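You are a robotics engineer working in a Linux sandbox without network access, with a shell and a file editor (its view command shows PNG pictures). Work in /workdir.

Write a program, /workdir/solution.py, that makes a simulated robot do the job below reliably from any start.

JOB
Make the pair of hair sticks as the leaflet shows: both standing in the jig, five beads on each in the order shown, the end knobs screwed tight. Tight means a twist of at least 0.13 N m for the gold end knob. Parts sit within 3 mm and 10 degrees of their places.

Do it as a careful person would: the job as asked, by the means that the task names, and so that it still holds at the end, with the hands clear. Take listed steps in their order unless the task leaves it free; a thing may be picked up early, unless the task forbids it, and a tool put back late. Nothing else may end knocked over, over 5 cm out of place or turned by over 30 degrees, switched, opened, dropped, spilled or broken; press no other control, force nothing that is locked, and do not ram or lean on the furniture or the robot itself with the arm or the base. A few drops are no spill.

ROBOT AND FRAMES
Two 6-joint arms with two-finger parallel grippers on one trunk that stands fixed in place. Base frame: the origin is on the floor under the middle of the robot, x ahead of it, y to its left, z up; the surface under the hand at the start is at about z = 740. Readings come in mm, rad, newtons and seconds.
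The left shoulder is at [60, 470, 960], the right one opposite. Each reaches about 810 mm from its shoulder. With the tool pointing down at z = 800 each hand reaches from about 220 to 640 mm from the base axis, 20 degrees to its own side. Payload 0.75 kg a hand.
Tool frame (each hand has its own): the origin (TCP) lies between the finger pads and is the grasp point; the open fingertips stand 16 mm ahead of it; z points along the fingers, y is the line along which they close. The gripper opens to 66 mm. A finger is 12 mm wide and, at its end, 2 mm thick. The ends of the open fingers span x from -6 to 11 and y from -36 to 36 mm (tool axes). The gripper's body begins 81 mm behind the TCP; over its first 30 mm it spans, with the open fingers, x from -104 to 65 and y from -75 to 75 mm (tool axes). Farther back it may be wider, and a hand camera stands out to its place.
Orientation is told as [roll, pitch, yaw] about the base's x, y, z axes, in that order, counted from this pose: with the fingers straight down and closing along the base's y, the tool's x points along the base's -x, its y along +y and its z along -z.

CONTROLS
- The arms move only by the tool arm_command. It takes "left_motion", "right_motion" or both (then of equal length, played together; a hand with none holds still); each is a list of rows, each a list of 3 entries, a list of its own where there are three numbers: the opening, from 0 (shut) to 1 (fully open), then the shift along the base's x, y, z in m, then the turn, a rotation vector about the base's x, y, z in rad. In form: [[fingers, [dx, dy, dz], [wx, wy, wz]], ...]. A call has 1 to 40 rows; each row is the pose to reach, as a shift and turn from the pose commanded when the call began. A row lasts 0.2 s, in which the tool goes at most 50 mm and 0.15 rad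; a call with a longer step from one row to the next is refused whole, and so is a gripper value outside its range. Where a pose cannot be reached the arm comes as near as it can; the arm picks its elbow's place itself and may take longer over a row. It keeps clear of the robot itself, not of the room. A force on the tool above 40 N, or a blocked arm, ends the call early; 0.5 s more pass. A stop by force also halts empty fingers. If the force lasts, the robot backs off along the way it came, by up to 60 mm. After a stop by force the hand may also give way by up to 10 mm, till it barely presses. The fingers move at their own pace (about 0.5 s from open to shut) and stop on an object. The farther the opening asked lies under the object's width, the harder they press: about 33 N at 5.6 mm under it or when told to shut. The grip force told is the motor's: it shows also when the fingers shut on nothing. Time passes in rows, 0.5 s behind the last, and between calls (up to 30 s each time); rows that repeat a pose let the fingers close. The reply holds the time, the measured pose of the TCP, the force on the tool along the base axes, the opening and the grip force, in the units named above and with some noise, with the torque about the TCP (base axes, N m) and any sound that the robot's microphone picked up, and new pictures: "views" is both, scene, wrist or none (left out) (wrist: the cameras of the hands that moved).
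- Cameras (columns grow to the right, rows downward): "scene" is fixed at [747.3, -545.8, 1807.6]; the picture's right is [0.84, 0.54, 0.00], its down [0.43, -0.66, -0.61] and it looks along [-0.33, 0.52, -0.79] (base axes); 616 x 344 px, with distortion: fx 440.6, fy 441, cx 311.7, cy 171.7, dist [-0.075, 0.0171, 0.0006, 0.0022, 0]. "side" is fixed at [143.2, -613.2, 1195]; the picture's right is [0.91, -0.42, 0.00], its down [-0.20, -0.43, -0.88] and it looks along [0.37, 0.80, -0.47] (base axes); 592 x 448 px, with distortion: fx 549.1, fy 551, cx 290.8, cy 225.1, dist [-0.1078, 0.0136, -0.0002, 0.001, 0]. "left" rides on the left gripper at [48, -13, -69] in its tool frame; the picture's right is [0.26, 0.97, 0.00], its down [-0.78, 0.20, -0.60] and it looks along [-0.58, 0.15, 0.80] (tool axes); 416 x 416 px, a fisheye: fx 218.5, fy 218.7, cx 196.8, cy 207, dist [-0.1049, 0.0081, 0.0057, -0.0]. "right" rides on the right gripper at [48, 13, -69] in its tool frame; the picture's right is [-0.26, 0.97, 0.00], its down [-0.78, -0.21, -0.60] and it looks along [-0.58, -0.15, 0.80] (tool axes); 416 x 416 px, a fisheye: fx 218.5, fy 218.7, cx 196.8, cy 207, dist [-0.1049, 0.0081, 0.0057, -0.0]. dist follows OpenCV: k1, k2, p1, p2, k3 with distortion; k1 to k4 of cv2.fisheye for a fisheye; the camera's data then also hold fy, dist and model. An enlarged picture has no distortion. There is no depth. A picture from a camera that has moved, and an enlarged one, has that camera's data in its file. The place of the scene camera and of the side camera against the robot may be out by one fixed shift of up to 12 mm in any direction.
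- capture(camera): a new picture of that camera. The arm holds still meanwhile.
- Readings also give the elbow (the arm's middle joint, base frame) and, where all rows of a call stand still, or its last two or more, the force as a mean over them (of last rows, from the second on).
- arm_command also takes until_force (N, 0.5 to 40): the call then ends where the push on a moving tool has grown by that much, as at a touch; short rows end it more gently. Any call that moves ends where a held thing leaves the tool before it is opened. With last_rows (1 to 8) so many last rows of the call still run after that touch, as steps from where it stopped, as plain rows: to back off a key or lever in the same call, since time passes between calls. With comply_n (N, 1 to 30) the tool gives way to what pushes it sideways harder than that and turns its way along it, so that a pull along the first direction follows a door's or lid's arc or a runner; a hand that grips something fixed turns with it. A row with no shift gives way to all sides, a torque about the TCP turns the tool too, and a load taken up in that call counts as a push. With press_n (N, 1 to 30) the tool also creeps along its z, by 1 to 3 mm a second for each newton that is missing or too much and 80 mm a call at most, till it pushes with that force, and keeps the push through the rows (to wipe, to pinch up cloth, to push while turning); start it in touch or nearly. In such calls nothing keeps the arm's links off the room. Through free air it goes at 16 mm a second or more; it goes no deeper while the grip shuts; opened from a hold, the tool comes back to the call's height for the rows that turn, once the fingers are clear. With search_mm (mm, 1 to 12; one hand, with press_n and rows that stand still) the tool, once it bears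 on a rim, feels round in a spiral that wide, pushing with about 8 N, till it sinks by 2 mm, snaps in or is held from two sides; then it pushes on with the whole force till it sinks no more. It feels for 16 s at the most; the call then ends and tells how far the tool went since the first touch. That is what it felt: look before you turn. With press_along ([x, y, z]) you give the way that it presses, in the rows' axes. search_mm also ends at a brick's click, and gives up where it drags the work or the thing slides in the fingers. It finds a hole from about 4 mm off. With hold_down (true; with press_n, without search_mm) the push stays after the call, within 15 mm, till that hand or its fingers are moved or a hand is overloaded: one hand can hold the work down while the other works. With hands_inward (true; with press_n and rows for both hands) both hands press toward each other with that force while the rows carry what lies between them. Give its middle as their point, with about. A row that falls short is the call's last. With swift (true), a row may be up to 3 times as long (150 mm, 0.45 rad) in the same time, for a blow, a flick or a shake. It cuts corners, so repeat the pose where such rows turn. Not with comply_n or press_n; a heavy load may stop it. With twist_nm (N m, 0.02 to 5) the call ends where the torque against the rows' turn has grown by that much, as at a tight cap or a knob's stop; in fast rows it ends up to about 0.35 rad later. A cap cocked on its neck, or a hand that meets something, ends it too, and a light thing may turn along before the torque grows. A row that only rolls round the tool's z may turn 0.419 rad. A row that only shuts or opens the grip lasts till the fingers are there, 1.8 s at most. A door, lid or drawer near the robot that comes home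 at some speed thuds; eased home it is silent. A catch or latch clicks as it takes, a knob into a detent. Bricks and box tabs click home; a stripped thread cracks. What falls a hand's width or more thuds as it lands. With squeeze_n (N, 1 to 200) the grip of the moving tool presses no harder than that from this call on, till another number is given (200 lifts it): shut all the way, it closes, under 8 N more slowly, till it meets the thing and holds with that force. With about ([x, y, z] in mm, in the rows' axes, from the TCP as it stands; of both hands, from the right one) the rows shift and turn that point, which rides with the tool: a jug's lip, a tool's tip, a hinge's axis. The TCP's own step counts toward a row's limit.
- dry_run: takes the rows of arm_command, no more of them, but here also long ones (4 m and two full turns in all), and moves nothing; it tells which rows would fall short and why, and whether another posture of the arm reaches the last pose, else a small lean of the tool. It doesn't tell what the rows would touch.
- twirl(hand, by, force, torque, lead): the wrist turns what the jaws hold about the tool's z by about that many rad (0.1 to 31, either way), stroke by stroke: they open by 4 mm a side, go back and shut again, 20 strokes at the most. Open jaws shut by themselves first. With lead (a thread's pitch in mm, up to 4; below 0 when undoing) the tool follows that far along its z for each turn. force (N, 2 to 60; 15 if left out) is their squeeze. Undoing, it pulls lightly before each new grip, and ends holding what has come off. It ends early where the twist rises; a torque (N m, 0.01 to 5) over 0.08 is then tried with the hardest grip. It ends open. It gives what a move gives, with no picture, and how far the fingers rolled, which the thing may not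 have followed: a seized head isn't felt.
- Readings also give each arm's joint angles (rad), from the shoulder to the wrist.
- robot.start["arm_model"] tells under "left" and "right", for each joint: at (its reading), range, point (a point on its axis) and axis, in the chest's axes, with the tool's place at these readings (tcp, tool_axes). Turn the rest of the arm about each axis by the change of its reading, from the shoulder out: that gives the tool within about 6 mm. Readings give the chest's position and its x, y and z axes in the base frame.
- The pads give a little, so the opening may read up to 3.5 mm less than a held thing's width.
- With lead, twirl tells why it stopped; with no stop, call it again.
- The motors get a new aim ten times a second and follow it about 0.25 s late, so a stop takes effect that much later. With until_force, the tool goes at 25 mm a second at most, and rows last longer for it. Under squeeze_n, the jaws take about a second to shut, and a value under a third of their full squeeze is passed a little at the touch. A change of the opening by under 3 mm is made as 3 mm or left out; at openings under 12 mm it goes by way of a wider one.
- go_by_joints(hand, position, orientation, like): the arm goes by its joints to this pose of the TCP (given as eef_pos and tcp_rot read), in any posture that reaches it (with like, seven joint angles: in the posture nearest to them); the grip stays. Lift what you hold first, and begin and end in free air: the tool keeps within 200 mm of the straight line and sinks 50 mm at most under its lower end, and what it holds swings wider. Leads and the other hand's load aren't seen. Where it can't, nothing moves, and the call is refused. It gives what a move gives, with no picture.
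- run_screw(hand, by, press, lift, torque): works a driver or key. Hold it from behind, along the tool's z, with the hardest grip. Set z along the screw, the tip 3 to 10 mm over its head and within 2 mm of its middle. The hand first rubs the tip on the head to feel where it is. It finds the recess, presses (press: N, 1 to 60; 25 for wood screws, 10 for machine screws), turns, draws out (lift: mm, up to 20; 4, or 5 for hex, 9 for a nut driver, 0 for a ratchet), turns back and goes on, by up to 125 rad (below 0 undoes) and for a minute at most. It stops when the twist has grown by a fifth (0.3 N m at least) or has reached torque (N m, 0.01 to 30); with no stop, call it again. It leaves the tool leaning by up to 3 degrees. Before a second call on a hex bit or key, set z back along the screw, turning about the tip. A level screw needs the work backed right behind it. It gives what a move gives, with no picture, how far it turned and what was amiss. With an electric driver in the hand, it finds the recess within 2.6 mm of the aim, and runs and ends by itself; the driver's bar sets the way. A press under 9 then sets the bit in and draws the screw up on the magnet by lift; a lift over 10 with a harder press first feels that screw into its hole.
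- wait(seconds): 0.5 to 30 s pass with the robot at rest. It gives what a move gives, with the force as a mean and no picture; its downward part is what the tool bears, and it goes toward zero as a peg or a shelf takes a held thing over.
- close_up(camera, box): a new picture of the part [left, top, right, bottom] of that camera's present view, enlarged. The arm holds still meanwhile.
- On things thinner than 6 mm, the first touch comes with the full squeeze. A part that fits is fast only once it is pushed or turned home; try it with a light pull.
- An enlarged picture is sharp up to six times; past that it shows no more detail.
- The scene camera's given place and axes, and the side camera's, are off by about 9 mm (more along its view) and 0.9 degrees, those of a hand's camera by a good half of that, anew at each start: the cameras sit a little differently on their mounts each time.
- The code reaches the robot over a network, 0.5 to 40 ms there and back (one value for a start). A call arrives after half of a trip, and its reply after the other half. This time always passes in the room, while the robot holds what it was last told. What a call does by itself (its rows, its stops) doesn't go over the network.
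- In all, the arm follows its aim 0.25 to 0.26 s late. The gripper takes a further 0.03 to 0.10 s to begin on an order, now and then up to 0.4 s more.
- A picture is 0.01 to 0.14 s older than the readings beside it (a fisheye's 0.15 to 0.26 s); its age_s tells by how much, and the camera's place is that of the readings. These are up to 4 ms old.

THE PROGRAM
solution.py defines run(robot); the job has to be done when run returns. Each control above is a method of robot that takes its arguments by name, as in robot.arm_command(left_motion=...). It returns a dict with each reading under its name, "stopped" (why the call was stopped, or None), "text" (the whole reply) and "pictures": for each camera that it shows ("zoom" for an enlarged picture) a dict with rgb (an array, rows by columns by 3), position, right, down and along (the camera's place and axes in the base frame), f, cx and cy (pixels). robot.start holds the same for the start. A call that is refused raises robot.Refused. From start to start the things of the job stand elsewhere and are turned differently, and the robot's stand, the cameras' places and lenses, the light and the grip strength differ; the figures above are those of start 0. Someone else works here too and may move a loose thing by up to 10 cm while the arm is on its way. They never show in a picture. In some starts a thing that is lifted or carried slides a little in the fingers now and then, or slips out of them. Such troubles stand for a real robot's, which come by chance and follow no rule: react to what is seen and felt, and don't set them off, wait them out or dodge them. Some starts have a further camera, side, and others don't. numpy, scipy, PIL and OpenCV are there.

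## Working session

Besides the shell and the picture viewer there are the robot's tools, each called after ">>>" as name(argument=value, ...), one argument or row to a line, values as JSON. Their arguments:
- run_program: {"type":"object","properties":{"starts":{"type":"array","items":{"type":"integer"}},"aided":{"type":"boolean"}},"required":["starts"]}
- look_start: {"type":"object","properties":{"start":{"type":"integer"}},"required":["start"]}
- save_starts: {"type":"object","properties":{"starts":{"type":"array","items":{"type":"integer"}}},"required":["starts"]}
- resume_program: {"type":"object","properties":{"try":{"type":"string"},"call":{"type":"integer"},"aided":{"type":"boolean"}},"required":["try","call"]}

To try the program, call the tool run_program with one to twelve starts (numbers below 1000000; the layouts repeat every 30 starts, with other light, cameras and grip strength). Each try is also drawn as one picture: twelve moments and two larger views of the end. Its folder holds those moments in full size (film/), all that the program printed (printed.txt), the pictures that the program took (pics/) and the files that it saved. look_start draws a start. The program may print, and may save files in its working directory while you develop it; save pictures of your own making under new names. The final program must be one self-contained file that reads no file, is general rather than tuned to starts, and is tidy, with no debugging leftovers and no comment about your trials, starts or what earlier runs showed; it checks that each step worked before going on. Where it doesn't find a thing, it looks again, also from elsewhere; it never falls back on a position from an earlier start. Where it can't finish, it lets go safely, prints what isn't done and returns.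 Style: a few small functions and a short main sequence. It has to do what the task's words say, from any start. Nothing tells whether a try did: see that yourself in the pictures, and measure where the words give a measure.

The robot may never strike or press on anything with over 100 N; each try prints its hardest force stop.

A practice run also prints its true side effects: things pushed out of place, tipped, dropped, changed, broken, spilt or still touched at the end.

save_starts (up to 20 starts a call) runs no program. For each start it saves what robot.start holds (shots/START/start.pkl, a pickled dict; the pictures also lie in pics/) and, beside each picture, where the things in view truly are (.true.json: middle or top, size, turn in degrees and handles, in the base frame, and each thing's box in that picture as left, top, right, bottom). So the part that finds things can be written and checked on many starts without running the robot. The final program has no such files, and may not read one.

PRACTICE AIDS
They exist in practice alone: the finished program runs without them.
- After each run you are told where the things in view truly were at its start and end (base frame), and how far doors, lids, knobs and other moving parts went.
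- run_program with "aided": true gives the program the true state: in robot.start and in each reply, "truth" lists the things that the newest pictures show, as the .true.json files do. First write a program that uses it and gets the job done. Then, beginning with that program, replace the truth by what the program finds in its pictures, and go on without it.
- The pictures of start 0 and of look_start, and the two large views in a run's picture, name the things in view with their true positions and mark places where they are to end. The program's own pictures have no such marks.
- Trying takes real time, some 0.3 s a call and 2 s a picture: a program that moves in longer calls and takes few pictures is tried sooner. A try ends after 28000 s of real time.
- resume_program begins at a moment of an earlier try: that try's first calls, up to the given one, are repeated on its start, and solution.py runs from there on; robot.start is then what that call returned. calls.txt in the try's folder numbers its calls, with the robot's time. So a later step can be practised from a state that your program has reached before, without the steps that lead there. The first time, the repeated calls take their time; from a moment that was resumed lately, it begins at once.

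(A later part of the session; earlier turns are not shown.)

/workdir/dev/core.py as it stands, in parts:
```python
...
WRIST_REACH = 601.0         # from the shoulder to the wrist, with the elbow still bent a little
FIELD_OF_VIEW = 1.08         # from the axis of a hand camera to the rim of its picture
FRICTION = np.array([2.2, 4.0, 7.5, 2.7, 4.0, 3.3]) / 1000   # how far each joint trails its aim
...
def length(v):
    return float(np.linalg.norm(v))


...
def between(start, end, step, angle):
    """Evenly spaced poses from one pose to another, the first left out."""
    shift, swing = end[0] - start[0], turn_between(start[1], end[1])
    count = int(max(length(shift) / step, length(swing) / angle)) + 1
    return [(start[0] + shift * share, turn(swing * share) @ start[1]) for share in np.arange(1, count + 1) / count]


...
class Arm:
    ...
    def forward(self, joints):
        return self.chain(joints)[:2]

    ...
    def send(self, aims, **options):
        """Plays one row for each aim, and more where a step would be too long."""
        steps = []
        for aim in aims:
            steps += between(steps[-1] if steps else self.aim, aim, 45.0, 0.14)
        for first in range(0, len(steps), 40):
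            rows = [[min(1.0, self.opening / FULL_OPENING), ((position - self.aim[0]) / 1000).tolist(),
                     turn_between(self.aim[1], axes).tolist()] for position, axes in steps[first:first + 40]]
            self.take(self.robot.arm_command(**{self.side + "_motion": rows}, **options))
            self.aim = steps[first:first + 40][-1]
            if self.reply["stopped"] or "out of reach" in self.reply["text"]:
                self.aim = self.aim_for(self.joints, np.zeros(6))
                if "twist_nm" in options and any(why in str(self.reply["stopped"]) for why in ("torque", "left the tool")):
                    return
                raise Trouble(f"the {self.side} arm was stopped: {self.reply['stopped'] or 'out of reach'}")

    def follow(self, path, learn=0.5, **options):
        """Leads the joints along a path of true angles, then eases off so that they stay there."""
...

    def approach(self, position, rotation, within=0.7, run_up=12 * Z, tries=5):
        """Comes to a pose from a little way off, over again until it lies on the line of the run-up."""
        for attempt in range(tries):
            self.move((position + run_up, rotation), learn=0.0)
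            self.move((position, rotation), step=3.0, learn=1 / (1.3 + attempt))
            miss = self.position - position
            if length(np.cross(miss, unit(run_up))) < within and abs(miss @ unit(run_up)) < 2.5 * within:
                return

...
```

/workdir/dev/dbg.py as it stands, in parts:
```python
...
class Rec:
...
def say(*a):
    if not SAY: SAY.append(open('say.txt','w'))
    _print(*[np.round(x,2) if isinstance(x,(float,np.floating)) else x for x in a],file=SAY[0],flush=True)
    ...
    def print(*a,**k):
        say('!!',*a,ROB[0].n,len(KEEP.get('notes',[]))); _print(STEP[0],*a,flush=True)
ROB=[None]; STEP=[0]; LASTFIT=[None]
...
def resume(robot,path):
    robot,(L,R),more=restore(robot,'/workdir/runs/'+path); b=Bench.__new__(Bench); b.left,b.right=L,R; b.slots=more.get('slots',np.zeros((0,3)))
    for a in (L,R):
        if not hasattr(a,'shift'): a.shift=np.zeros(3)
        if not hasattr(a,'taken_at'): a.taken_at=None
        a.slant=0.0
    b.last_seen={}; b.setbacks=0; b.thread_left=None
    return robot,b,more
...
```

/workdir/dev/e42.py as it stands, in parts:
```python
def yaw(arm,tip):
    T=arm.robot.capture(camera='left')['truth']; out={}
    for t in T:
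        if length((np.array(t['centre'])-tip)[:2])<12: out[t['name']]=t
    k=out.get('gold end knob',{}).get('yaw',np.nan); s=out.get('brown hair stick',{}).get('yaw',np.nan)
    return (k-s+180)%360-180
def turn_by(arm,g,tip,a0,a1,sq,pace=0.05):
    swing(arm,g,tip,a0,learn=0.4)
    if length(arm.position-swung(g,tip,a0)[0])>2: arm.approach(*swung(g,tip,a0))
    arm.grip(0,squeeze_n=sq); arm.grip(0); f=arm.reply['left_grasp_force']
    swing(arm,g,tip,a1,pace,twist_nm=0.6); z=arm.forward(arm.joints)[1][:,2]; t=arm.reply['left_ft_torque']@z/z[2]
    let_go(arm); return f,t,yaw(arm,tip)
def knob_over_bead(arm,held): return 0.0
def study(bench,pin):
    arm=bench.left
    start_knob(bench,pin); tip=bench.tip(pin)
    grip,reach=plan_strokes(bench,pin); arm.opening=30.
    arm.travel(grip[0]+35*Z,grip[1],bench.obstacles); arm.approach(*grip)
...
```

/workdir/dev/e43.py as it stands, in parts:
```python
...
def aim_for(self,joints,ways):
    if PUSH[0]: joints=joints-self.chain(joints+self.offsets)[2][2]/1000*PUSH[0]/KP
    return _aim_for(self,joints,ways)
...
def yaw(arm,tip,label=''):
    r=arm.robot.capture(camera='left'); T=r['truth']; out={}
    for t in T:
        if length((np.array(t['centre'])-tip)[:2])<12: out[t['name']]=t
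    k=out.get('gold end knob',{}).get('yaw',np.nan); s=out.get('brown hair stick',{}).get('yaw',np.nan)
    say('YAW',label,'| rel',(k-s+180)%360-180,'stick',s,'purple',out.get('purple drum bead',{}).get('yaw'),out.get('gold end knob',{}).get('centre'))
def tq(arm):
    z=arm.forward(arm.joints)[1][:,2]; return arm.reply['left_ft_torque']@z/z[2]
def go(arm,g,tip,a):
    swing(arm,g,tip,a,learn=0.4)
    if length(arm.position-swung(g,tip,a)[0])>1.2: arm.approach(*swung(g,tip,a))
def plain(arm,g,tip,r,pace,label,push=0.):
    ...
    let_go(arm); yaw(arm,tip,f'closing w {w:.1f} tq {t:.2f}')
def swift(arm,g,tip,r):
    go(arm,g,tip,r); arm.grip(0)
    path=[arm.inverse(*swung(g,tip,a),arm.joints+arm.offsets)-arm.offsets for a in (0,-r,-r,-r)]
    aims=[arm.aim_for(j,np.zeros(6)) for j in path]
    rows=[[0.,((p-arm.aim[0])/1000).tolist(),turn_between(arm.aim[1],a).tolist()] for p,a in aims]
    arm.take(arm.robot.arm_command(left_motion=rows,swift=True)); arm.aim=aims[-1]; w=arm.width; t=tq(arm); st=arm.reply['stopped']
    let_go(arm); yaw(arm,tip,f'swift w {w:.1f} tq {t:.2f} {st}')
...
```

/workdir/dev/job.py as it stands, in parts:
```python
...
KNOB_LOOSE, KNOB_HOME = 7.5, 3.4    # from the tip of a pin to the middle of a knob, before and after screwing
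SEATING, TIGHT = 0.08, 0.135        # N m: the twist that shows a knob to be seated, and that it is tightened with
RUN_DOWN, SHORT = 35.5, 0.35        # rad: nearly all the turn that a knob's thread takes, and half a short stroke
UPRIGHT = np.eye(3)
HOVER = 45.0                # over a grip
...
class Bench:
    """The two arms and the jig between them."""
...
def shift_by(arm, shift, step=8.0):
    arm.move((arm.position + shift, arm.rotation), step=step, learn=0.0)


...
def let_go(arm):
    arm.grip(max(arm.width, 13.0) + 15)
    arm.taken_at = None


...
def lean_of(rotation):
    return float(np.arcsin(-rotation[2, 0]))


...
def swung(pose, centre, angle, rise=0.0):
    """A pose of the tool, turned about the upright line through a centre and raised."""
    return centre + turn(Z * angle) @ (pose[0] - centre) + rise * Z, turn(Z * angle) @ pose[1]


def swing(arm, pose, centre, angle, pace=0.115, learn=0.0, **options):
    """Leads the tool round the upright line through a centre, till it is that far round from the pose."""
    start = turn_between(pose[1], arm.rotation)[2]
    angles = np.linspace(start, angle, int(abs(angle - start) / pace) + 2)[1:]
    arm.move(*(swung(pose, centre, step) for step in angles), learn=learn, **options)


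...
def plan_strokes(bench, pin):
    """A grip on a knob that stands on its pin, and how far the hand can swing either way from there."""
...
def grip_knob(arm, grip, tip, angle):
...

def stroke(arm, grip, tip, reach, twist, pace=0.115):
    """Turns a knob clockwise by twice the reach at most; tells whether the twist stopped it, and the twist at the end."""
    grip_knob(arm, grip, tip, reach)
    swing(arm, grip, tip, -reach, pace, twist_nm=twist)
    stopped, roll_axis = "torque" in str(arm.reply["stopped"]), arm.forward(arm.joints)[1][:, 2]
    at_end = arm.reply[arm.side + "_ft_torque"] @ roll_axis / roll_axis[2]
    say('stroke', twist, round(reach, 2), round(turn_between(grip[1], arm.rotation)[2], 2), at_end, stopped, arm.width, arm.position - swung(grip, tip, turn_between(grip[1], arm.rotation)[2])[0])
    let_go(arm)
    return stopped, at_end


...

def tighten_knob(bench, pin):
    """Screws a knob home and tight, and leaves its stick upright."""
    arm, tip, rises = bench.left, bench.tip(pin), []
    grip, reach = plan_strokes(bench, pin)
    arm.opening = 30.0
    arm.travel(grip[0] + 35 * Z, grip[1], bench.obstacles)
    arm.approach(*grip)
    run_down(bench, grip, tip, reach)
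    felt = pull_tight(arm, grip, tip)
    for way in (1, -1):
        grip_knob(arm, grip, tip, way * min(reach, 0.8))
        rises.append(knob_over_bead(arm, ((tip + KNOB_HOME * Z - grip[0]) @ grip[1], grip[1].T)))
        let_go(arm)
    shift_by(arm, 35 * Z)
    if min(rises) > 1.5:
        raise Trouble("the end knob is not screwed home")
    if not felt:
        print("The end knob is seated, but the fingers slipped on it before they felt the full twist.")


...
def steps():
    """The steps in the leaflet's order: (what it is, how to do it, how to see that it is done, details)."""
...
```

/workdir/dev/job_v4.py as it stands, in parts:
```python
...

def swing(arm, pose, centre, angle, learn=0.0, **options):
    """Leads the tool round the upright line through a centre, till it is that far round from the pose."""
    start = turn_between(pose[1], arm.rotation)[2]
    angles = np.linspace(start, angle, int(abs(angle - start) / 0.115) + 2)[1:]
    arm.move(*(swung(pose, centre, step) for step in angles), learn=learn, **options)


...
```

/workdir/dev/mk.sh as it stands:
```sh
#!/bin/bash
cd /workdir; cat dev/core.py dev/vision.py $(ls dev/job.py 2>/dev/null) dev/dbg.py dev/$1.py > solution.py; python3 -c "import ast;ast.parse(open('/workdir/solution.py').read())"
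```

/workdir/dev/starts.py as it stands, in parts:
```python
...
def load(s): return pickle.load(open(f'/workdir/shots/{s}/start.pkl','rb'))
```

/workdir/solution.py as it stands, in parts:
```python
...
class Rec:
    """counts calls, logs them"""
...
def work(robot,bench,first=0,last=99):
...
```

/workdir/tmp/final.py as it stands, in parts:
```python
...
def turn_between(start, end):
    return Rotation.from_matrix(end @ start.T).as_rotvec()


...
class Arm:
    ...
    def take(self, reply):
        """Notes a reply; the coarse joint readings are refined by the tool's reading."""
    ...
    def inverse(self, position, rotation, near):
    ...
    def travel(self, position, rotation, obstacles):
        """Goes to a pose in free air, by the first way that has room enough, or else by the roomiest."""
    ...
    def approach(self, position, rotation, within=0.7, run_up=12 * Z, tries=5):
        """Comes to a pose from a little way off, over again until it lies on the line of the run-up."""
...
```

```bash
cd /workdir; grep -v '^grip' runs/071_start170/say.txt | cut -c1-220; cat runs/071_start170/printed.txt
```

```text
reach 1.4 lean 0.3
YAW start | rel 73.0 stick 90.0 purple -53.0 [472.0, 220.0, 941.0]
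YAW base w 14.6 14.6 15.0 dz 0.1 0.1 0.1 0.3 f [ 2. -2.  1.] [-4.  0.  1.] tq 0.19 | rel 72.0 stick 86.0 purple -63.0 [472.0, 220.0, 941.0]
YAW fast w 15.0 15.0 15.0 dz -0.4 -0.2 -0.2 -0.4 f [ 0. -2.  0.] [-3.  0. -1.] tq 0.20 | rel 71.0 stick 86.0 purple -67.0 [472.0, 220.0, 941.0]
YAW fast w 15.0 15.0 15.0 dz 0.2 0.3 0.3 0.1 f [ 1. -1.  1.] [-4.  1. -1.] tq 0.13 | rel 71.0 stick 86.0 purple -70.0 [472.0, 220.0, 941.0]
YAW closing w 14.6 tq 0.14 | rel 71.0 stick 86.0 purple -72.0 [472.0, 220.0, 941.0]
YAW closing w 14.6 tq 0.19 | rel 71.0 stick 86.0 purple -75.0 [472.0, 220.0, 941.0]
YAW closing w 14.6 tq 0.22 | rel 71.0 stick 86.0 purple -77.0 [472.0, 220.0, 941.0]
YAW swift w 15.0 tq 0.17 None | rel 69.0 stick 86.0 purple -80.0 [472.0, 220.0, 941.0]
YAW swift w 15.0 tq 0.21 None | rel 68.0 stick 86.0 purple -83.0 [472.0, 221.0, 941.0]
YAW up 5 push 0.0 w 14.3 14.3 14.6 dz -0.4 -0.1 -0.1 0.1 f [-2.  1.  1.] [ 0. -1. -0.] tq 0.14 | rel 69.0 stick 86.0 purple -86.0 [472.0, 220.0, 941.0]
YAW up 5 push 0.0 w 14.3 14.3 14.6 dz -0.3 -0.2 -0.2 -0.0 f [ 1. -0. -0.] [-4.  0.  0.] tq 0.09 | rel 68.0 stick 86.0 purple -90.0 [472.0, 220.0, 941.0]
YAW up 6.5 push 0.0 w 14.3 14.3 0.0 dz -0.2 0.1 0.1 6.4 f [-1.  2.  0.] [ 1. -1.  0.] tq 0.05 | rel 68.0 stick 90.0 purple -82.0 [474.0, 220.0, 941.0]
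YAW up 6.5 push 0.0 w 0.0 0.0 0.0 dz 0.3 6.2 6.2 6.0 f [-2.  1.  2.] [ 1. -1.  5.] tq 0.08 | rel 68.0 stick 90.0 purple -80.0 [472.0, 220.0, 941.0]
YAW up 8 push 0.0 w 0.0 0.0 0.0 dz -0.1 5.1 5.1 4.8 f [0. 0. 3.] [ 2. -2.  4.] tq 0.05 | rel 68.0 stick 90.0 purple -86.0 [472.0, 218.0, 941.0]
YAW up 8 push 0.0 w 0.0 0.0 0.0 dz 0.0 4.7 4.7 4.6 f [-0. -0.  2.] [ 4. -3.  7.] tq 0.02 | rel 68.0 stick 90.0 purple -75.0 [471.0, 222.0, 941.0]
YAW up 5 push 10.0 w 14.6 14.6 14.6 dz -1.0 -0.9 -1.0 -1.2 f [ 2. -0.  8.] [ 2. -3.  7.] tq 0.14 | rel 69.0 stick 89.0 purple -75.0 [471.0, 220.0, 941.0]
YAW up 5 push 10.0 w 14.3 14.3 14.6 dz 0.0 -0.0 -0.3 -0.9 f [ 4. -2. 10.] [ 5. -5. 10.] tq 0.07 | rel 69.0 stick 88.0 purple -75.0 [472.0, 220.0, 941.0]
YAW up 6.5 push 10.0 w 14.3 14.3 14.6 dz -0.3 -0.3 -0.6 -1.3 f [ 3. -2. 10.] [ 2. -3.  8.] tq 0.08 | rel 69.0 stick 88.0 purple -76.0 [472.0, 220.0, 941.0]
YAW up 6.5 push 10.0 w 14.3 14.3 14.6 dz -0.4 -0.3 -0.9 -1.0 f [ 3. -1.  9.] [ 1. -2.  8.] tq 0.08 | rel 69.0 stick 86.0 purple -80.0 [472.0, 220.0, 941.0]
YAW up 8 push 10.0 w 0.0 0.0 0.0 dz 0.1 5.0 4.8 4.3 f [ 5. -3. 12.] [-0. -0. 13.] tq 0.03 | rel 68.0 stick 88.0 purple -65.0 [472.0, 220.0, 941.0]
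YAW up 8 push 10.0 w 0.0 0.0 0.0 dz -1.1 4.8 4.4 4.3 f [ 3. -2. 10.] [ 1. -1. 13.] tq -0.00 | rel 69.0 stick 87.0 purple -72.0 [473.0, 222.0, 941.0]
YAW up 5 push 20.0 w 14.3 14.3 14.6 dz 0.1 0.3 -0.6 -2.2 f [ 6. -3. 19.] [ 1. -4. 16.] tq 0.08 | rel 68.0 stick 90.0 purple -70.0 [471.0, 220.0, 941.0]
YAW up 5 push 20.0 w 14.3 14.3 14.6 dz 0.5 0.5 -0.1 -1.9 f [ 7. -3. 19.] [ 8. -7. 19.] tq 0.08 | rel 68.0 stick 90.0 purple -64.0 [472.0, 220.0, 941.0]
YAW up 6.5 push 20.0 w 14.3 14.3 14.6 dz -0.8 -0.6 -1.3 -3.6 f [ 7. -3. 19.] [ 7. -6. 18.] tq 0.13 | rel 68.0 stick 90.0 purple -57.0 [472.0, 220.0, 941.0]
YAW up 6.5 push 20.0 w 0.0 0.0 0.0 dz 0.4 6.2 5.9 5.6 f [ 6. -1. 20.] [-3. -0. 21.] tq 0.02 | rel 68.0 stick 90.0 purple -55.0 [471.0, 220.0, 941.0]
YAW up 8 push 20.0 w 0.0 0.0 0.0 dz 0.2 4.8 4.4 4.0 f [ 7. -4. 20.] [-1. -2. 21.] tq 0.06 | rel 68.0 stick 90.0 purple -64.0 [472.0, 220.0, 941.0]
YAW up 8 push 20.0 w 0.0 0.0 0.0 dz -0.4 4.4 4.1 3.6 f [ 6. -2. 19.] [ 3. -4. 24.] tq 0.07 | rel 68.0 stick 90.0 purple -51.0 [471.0, 220.0, 941.0]
cpu 2.41
```

```bash
cd /workdir; python3 - <<'EOF'
s=open('dev/e43.py').read()
s=s[:s.index('def swift(')]
s+='''def swift(arm,g,tip,r,n):
    go(arm,g,tip,r); arm.grip(0); path=[arm.joints+arm.offsets]
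    for a in list(np.linspace(r,-r,n+1)[1:])+[-r,-r]: path.append(arm.inverse(*swung(g,tip,a),path[-1]))
    aims=[arm.aim_for(j-arm.offsets,np.zeros(6)) for j in path[1:]]
    rows=[[0.,((p-arm.aim[0])/1000).tolist(),turn_between(arm.aim[1],a).tolist()] for p,a in aims]; c=arm.reply['clock']
    arm.take(arm.robot.arm_command(left_motion=rows,swift=True)); arm.aim=aims[-1]; w=arm.width; t=tq(arm); st=arm.reply['stopped']
    c=arm.reply['clock']-c; miss=arm.position-swung(g,tip,-r)[0]; snd=arm.reply.get('sound'),arm.reply.get('sounds')
    let_go(arm); yaw(arm,tip,f'swift {r} {n} w {w:.1f} tq {t:.2f} {st} dt {c:.1f} miss {np.round(miss,1)} {snd}')
def at(bench,pin):
    arm=bench.left; tip=bench.tip(pin)
    grip,reach=plan_strokes(bench,pin); arm.opening=30.; say('PIN',pin,'reach',reach,'lean',lean_of(grip[1]))
    arm.travel(grip[0]+35*Z,grip[1],bench.obstacles); arm.approach(*grip); yaw(arm,tip,'start')
    return arm,grip,tip
def main(robot):
    robot,bench,_=resume(robot,'064_start170/ck_15.pkl'); ROB[0]=robot
    arm,grip,tip=at(bench,1)
    for r,n,k in ((0.21,1,4),(0.3,2,3),(0.42,2,4),(0.63,3,2),(-0.42,2,2)):
        for _ in range(k): swift(arm,grip,tip,r,n)
    for _ in range(3): plain(arm,grip,tip,0.3,0.04,'base')
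    for _ in range(5): swift(arm,grip,tip,0.3,2)
    shift_by(arm,40*Z)
    arm,grip,tip=at(bench,0)
    for r,n,k in ((0.21,1,2),(0.3,2,2),(0.42,2,4),(0.63,3,2)):
        for _ in range(k): swift(arm,grip,tip,r,n)
    shift_by(arm,40*Z)
'''
open('dev/e44.py','w').write(s)
EOF
dev/mk.sh e44
```

```text
(no output)
```

>>> resume_program(
  try="064_start170",
  call=971,
  aided=true,
)

```text
start 170: the program ran to its end; ended at 2656 s after 189 calls; force stops 0; side effects: none; picture: runs/072_start170/film.png
truly, at the start (base frame, mm): brown hair stick middle [388.0, 402.0, 764.0], turned 0.0 degrees; gold spacer bead middle [424.0, -48.0, 748.0], turned -87.0 degrees; pink barrel bead middle [369.0, 41.0, 751.0], turned -87.0 degrees; white pearl bead middle [476.0, -91.0, 752.0], turned -87.0 degrees; teal faceted bead middle [421.0, -2.0, 751.0], turned -87.0 degrees; purple drum bead middle [376.0, -97.0, 749.0], turned -87.0 degrees; brown hair stick middle [436.0, 402.0, 764.0], turned 0.0 degrees; gold spacer bead middle [468.0, 47.0, 748.0], turned -87.0 degrees; pink barrel bead middle [426.0, -94.0, 751.0], turned -87.0 degrees; white pearl bead middle [371.0, -5.0, 752.0], turned -87.0 degrees; teal faceted bead middle [374.0, -51.0, 751.0], turned -87.0 degrees; purple drum bead middle [471.0, 1.0, 749.0], turned -87.0 degrees; gold end knob middle [548.0, 424.0, 757.0], turned -87.0 degrees; gold end knob middle [542.0, 367.0, 757.0], turned 139.0 degrees; orange barrel bead middle [419.0, 44.0, 751.0], turned -87.0 degrees; bead tray middle [422.0, -25.0, 744.0], turned -87.0 degrees
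truly, at the end (base frame, mm): brown hair stick middle [472.0, 220.0, 841.0], turned 86.0 degrees; gold spacer bead middle [472.0, 221.0, 871.0], turned -70.0 degrees; pink barrel bead middle [472.0, 221.0, 883.0], turned -106.0 degrees; white pearl bead middle [472.0, 140.0, 898.0], turned -97.0 degrees; teal faceted bead middle [472.0, 140.0, 913.0], turned -114.0 degrees; purple drum bead middle [472.0, 141.0, 925.0], turned -123.0 degrees; brown hair stick middle [472.0, 140.0, 841.0], turned 87.0 degrees; gold spacer bead middle [472.0, 140.0, 871.0], turned 172.0 degrees; pink barrel bead middle [472.0, 140.0, 883.0], turned -111.0 degrees; white pearl bead middle [472.0, 221.0, 898.0], turned -103.0 degrees; teal faceted bead middle [472.0, 221.0, 913.0], turned -108.0 degrees; purple drum bead middle [472.0, 221.0, 925.0], turned -106.0 degrees; gold end knob middle [472.0, 140.0, 941.0], turned 134.0 degrees; gold end knob middle [472.0, 220.0, 941.0], turned 149.0 degrees; leaflet middle [665.0, 68.0, 873.0], turned -86.0 degrees; orange barrel bead middle [419.0, 44.0, 751.0], turned -87.0 degrees
```

```bash
cd /workdir; grep -v '^grip' runs/072_start170/say.txt | cut -c1-220; cat runs/072_start170/printed.txt; grep -i -E "sound|heard|crack" runs/072_start170/log.txt | sort | uniq -c | head
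```

```text
PIN 1 reach 1.4 lean 0.3
YAW start | rel 73.0 stick 90.0 purple -53.0 [472.0, 220.0, 941.0]
YAW swift 0.21 1 w 15.0 tq 0.17 None dt 1.1 miss [-1.5 -1.9 -0.9] (None, None) | rel 70.0 stick 86.0 purple -63.0 [472.0, 220.0, 941.0]
YAW swift 0.21 1 w 15.0 tq 0.17 None dt 1.2 miss [-1.  -2.5  0.4] (None, None) | rel 69.0 stick 86.0 purple -67.0 [472.0, 221.0, 941.0]
YAW swift 0.21 1 w 15.0 tq 0.20 None dt 1.1 miss [-1.3 -1.6 -0.4] (None, None) | rel 68.0 stick 86.0 purple -66.0 [472.0, 220.0, 941.0]
YAW swift 0.21 1 w 15.0 tq 0.10 None dt 1.1 miss [-1.2 -2.  -1. ] (None, None) | rel 67.0 stick 86.0 purple -68.0 [472.0, 220.0, 941.0]
YAW swift 0.3 2 w 15.0 tq 0.25 None dt 1.3 miss [-1.4 -1.6  0.2] (None, None) | rel 66.0 stick 87.0 purple -70.0 [472.0, 220.0, 941.0]
YAW swift 0.3 2 w 15.0 tq 0.20 None dt 1.3 miss [-1.7 -2.1  0.5] (None, None) | rel 66.0 stick 86.0 purple -73.0 [472.0, 220.0, 941.0]
YAW swift 0.3 2 w 15.0 tq 0.18 None dt 1.3 miss [-1.4 -2.7  0.5] (None, None) | rel 65.0 stick 86.0 purple -78.0 [472.0, 220.0, 941.0]
YAW swift 0.42 2 w 15.0 tq 0.16 None dt 1.4 miss [-1.9 -2.  -0.2] (None, None) | rel 63.0 stick 93.0 purple -80.0 [472.0, 220.0, 941.0]
YAW swift 0.42 2 w 15.0 tq 0.20 None dt 1.3 miss [-1.3 -2.6  0.5] (None, None) | rel 64.0 stick 86.0 purple -87.0 [472.0, 220.0, 941.0]
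YAW swift 0.42 2 w 15.0 tq 0.16 None dt 1.3 miss [-2.4 -1.4  0.4] (None, None) | rel 63.0 stick 90.0 purple -89.0 [471.0, 220.0, 941.0]
YAW swift 0.42 2 w 15.0 tq 0.21 None dt 1.4 miss [-2.  -2.4  0.1] (None, None) | rel 64.0 stick 86.0 purple -95.0 [472.0, 220.0, 941.0]
YAW swift 0.63 3 w 14.6 tq 0.10 None dt 1.5 miss [-3.6 -0.4  0.2] (None, None) | rel 64.0 stick 88.0 purple -96.0 [472.0, 220.0, 941.0]
YAW swift 0.63 3 w 14.6 tq 0.11 None dt 1.6 miss [-3.6 -0.7  0.5] (None, None) | rel 63.0 stick 91.0 purple -99.0 [472.0, 220.0, 941.0]
YAW swift -0.42 2 w 15.0 tq -0.17 None dt 1.3 miss [-1.2  0.7 -0.5] (None, None) | rel 64.0 stick 93.0 purple -89.0 [472.0, 220.0, 941.0]
YAW swift -0.42 2 w 15.0 tq -0.15 None dt 1.4 miss [-1.7  0.7  1.3] (None, None) | rel 64.0 stick 93.0 purple -82.0 [472.0, 220.0, 941.0]
YAW base w 15.0 15.0 15.0 dz 0.1 0.4 0.4 0.1 f [-1.  0.  0.] [-1. -1.  1.] tq 0.20 | rel 63.0 stick 86.0 purple -94.0 [472.0, 220.0, 941.0]
YAW base w 15.0 15.0 15.0 dz 0.4 0.3 0.3 0.3 f [ 2. -2.  0.] [-2. -1.  1.] tq 0.19 | rel 63.0 stick 86.0 purple -97.0 [472.0, 220.0, 941.0]
YAW base w 15.0 15.0 15.0 dz -0.1 0.2 0.2 -0.0 f [0. 0. 0.] [-3.  0. -2.] tq 0.19 | rel 63.0 stick 86.0 purple -99.0 [472.0, 220.0, 941.0]
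YAW swift 0.3 2 w 15.0 tq 0.18 None dt 1.4 miss [-1.1 -2.7  0.6] (None, None) | rel 63.0 stick 86.0 purple -98.0 [472.0, 220.0, 941.0]
YAW swift 0.3 2 w 15.0 tq 0.16 None dt 1.3 miss [-1.2 -3.3 -0.4] (None, None) | rel 63.0 stick 86.0 purple -101.0 [472.0, 221.0, 941.0]
YAW swift 0.3 2 w 15.0 tq 0.17 None dt 1.3 miss [-1.5 -2.1 -0.7] (None, None) | rel 63.0 stick 86.0 purple -102.0 [472.0, 220.0, 941.0]
YAW swift 0.3 2 w 15.0 tq 0.22 None dt 1.4 miss [-1.5 -2.4  0.6] (None, None) | rel 64.0 stick 87.0 purple -104.0 [472.0, 220.0, 941.0]
YAW swift 0.3 2 w 15.0 tq 0.18 None dt 1.3 miss [-1.3 -2.6 -0.2] (None, None) | rel 63.0 stick 86.0 purple -106.0 [472.0, 220.0, 941.0]
PIN 0 reach 1.4 lean 0.3
YAW start | rel 46.0 stick 90.0 purple -91.0 [474.0, 140.0, 941.0]
YAW swift 0.21 1 w 14.6 tq 0.10 None dt 1.2 miss [-0.7 -1.9 -0.4] (None, None) | rel 46.0 stick 86.0 purple -96.0 [472.0, 140.0, 941.0]
YAW swift 0.21 1 w 14.6 tq 0.09 None dt 1.2 miss [-0.7 -1.3  0.3] (None, None) | rel 46.0 stick 86.0 purple -99.0 [472.0, 140.0, 941.0]
YAW swift 0.3 2 w 14.6 tq 0.15 None dt 1.3 miss [-1.4 -0.5 -0.4] (None, None) | rel 46.0 stick 86.0 purple -102.0 [472.0, 140.0, 941.0]
YAW swift 0.3 2 w 14.6 tq 0.18 None dt 1.4 miss [-0.6 -1.5  0.6] (None, None) | rel 46.0 stick 86.0 purple -104.0 [472.0, 141.0, 941.0]
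YAW swift 0.42 2 w 15.0 tq 0.17 None dt 1.3 miss [-1.8  0.3 -0.2] (None, None) | rel 46.0 stick 87.0 purple -107.0 [472.0, 140.0, 941.0]
YAW swift 0.42 2 w 15.0 tq 0.20 None dt 1.4 miss [-1.  -1.1  1.4] (None, None) | rel 46.0 stick 86.0 purple -112.0 [472.0, 140.0, 941.0]
YAW swift 0.42 2 w 15.0 tq 0.17 None dt 1.4 miss [-2.   0.8  0.6] (None, None) | rel 47.0 stick 86.0 purple -114.0 [472.0, 140.0, 941.0]
YAW swift 0.42 2 w 15.0 tq 0.21 None dt 1.3 miss [-2.2  1.1 -0.7] (None, None) | rel 46.0 stick 89.0 purple -116.0 [471.0, 140.0, 941.0]
YAW swift 0.63 3 w 15.0 tq 0.17 None dt 1.6 miss [-2.   0.6  0.6] (None, None) | rel 46.0 stick 87.0 purple -122.0 [472.0, 140.0, 941.0]
YAW swift 0.63 3 w 15.0 tq 0.10 None dt 1.5 miss [-2.1  1.2  0.4] (None, None) | rel 47.0 stick 87.0 purple -123.0 [472.0, 140.0, 941.0]
cpu 2.2
```

```bash
cd /workdir; cat dev/starts.py; ls shots | tr '\n' ' '; python3 - <<'EOF'
import json,glob,numpy as np
for s in range(30):
    try: T=json.load(open(glob.glob(f'shots/{s}/pics/*scene*.true.json')[0]))
    except Exception as e: print(s,e); continue
    T=T if isinstance(T,list) else T.get('things',T)
    st=[t for t in T if 'stick' in t['name']]
    print(s,np.mean([t.get('centre',t.get('middle')) for t in st],0)+[60,-222,0])
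EOF
grep -h '^stroke' runs/068_*/say.txt | awk '{print $3}' | sort | uniq -c | sort -k2 -n | tail -20
```

```text
import json,glob
def things(s):
    th={}
    for f in glob.glob(f'/workdir/shots/{s}/pics/*.true.json'):
        for t in json.load(open(f))['things']: th[(t['name'],tuple(t['centre']))]=t
    return list(th.values())
def load(s): return pickle.load(open(f'/workdir/shots/{s}/start.pkl','rb'))
0 1 10 11 12 13 14 15 16 17 18 19 2 20 21 22 23 24 25 26 27 28 29 3 4 5 6 7 8 9 0 [472.  80. 764.]
1 [522.  80. 764.]
2 [422.  80. 764.]
3 [422.  80. 764.]
4 [472. 130. 764.]
5 [472.  80. 764.]
6 [422. 180. 764.]
7 [422.  80. 764.]
8 [372. 130. 764.]
9 [372. 180. 764.]
10 [422.  80. 764.]
11 [422.  80. 764.]
12 [422.  80. 764.]
13 [422.  80. 764.]
14 [422.  80. 764.]
15 [522.  80. 764.]
16 [422.  80. 764.]
17 [422.  80. 764.]
18 [472. 130. 764.]
19 [372. 180. 764.]
20 [472. 180. 764.]
21 [422.  80. 764.]
22 [472.  80. 764.]
23 [522.  80. 764.]
24 [372. 130. 764.]
25 [522.  80. 764.]
26 [422.  80. 764.]
27 [422. 130. 764.]
28 [422.  80. 764.]
29 [372.  80. 764.]
    167 0.2
    123 0.35
      1 0.65
    132 0.8
     19 0.9
     13 0.95
     64 1.1
     28 1.2
    132 1.4
```

```bash
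cd /workdir; cp dev/job.py dev/job_068.py; cp dev/core.py dev/core_068.py.bak; python3 - <<'EOF'
s=open('dev/core.py').read()
s=s.replace('''        steps = []
        for aim in aims:
            steps += between(steps[-1] if steps else self.aim, aim, 45.0, 0.14)
''','''        steps, turning = [], "twist_nm" in options or "swift" in options
        for aim in aims:
            steps += between(steps[-1] if steps else self.aim, aim, 45.0, 0.44 if "swift" in options else 0.14)
''')
s=s.replace('''if "twist_nm" in options and any(''','''if turning and any(''')
s=s.replace('''    def approach(self, position''','''    def flick(self, *poses):
        """Goes through some poses that lie close together, in one swift row each."""
        path = [self.joints + self.offsets]
        for pose in poses:
            path.append(self.inverse(*pose, path[-1]))
        self.follow(path[1:], learn=0.0, swift=True)

    def approach(self, position''')
s=s.replace("FIELD_OF_VIEW = 1.08         #","FIELD_OF_VIEW = 1.08        #")
open('dev/core.py','w').write(s)
s=open('dev/job.py').read()
a=s.index('def stroke(arm'); b=s.index('def tighten_knob')
s=s[:a]+'''def stroke(arm, grip, tip, reach):
    """Turns a knob clockwise by twice the reach at most; tells whether it has come to its seat."""
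    grip_knob(arm, grip, tip, reach)
    swing(arm, grip, tip, -reach, twist_nm=SEATING)
    seated = "torque" in str(arm.reply["stopped"])
    say('stroke', round(reach, 2), round(turn_between(grip[1], arm.rotation)[2], 2), seated, arm.width)
    let_go(arm)
    return seated


def run_down(bench, grip, tip, reach):
    """Turns a knob to its seat. The last strokes are short, as a seated knob rolls out of fingers that turn on."""
    while bench.thread_left > -12:
        size = float(np.clip(bench.thread_left / 2, SHORT, reach))
        bench.thread_left -= 2 * size
        if all(stroke(bench.left, grip, tip, part) for part in (size, SHORT)):
            break
    bench.thread_left = 0.0


def wrench(arm, grip, tip):
    """One quick, short twist, which turns a knob harder than a slow one; returns the torque that is left at its end."""
    grip_knob(arm, grip, tip, FLICK)
    arm.flick(swung(grip, tip, 0.0), swung(grip, tip, -FLICK))
    roll_axis = arm.forward(arm.joints)[1][:, 2]
    twist = arm.reply[arm.side + "_ft_torque"] @ roll_axis / roll_axis[2]
    say('wrench', twist, arm.reply["stopped"], arm.width, arm.position - swung(grip, tip, -FLICK)[0], arm.force)
    let_go(arm)
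    return twist


def pull_tight(arm, grip, tip):
    """Twists a seated knob till the full torque has shown five times, as friction blurs each reading; counts those."""
    felt = 0
    for _ in range(12):
        felt += wrench(arm, grip, tip) >= TIGHT
        if felt == 5:
            break
    return felt


'''+s[b:]
s=s.replace('''def swing(arm, pose, centre, angle, pace=0.115, learn=0.0, **options):''','''def swing(arm, pose, centre, angle, learn=0.0, **options):''')
s=s.replace("int(abs(angle - start) / pace) + 2","int(abs(angle - start) / 0.115) + 2")
s=s.replace('''RUN_DOWN, SHORT = 35.5, 0.35        # rad: nearly all the turn that a knob's thread takes, and half a short stroke
''','''RUN_DOWN = 35.5                     # nearly all the turn that a knob's thread takes
SHORT, FLICK = 0.35, 0.4            # half a short stroke, and half a quick twist
''')
s=s.replace("SEATING, TIGHT = 0.08, 0.135 ","SEATING, TIGHT = 0.08, 0.13  ").replace("and that it is tightened with","and that which makes it tight")
open('dev/job.py','w').write(s)
open('dev/wf.py','w').write('''def yaw(arm,tip):
    T=arm.robot.capture(camera='left')['truth']; out={}
    for t in T:
        if length((np.array(t['centre'])-tip)[:2])<12: out[t['name']]=t
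    k=out.get('gold end knob',{}).get('yaw',np.nan); s=out.get('brown hair stick',{}).get('yaw',np.nan)
    return (k-s+180)%360-180
_wrench,_pull=wrench,pull_tight
LOG=[]
def wrench(arm,grip,tip):
    t=_wrench(arm,grip,tip); LOG.append((yaw(arm,tip),t)); return t
def pull_tight(arm,grip,tip):
    r0=yaw(arm,tip); LOG.clear(); felt=_pull(arm,grip,tip)
    say('PULL lean %.2f from %.0f:'%(lean_of(grip[1]),r0),' '.join('%.0f(%.2f)'%((r0-r+180)%360-180,t) for r,t in LOG)); return felt
def main(robot):
    robot=Rec(robot); bench=Bench(robot); work(robot,bench)
    for t in robot.capture(camera='scene')['truth']: say('final',t['name'],t['centre'],t.get('tilt'))
''')
EOF
grep -n "SEATING\|FLICK\|pace" dev/job.py; dev/mk.sh wf; python3 -m pyflakes solution.py 2>/dev/null | head
```

```text
22:BEADS = [turned_part("gold spacer", GOLD, 0.98, [(3.9, 7.5), (4.5, 7.0)], hole=(0.3, 2.7)),
38:SEATING, TIGHT = 0.08, 0.13         # N m: the twist that shows a knob to be seated, and that which makes it tight
40:SHORT, FLICK = 0.35, 0.4            # half a short stroke, and half a quick twist
90:                 for y in np.linspace(-10, 34, 4) * np.sign(self.jig[1] - slot[1]) for z in np.arange(JIG_TOP - 10, TABLE, -15)]
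205:        return np.mean([shifted(proud, step * level(heading)) for step in np.linspace(start, end, 12)], axis=0)
734:    angles = np.linspace(start, angle, int(abs(angle - start) / 0.115) + 2)[1:]
824:        poses = [swung(grip, tip, angle, 5.0) for angle in np.linspace(-reach, reach, 9)]
845:    swing(arm, grip, tip, -reach, twist_nm=SEATING)
864:    grip_knob(arm, grip, tip, FLICK)
865:    arm.flick(swung(grip, tip, 0.0), swung(grip, tip, -FLICK))
868:    say('wrench', twist, arm.reply["stopped"], arm.width, arm.position - swung(grip, tip, -FLICK)[0], arm.force)
```

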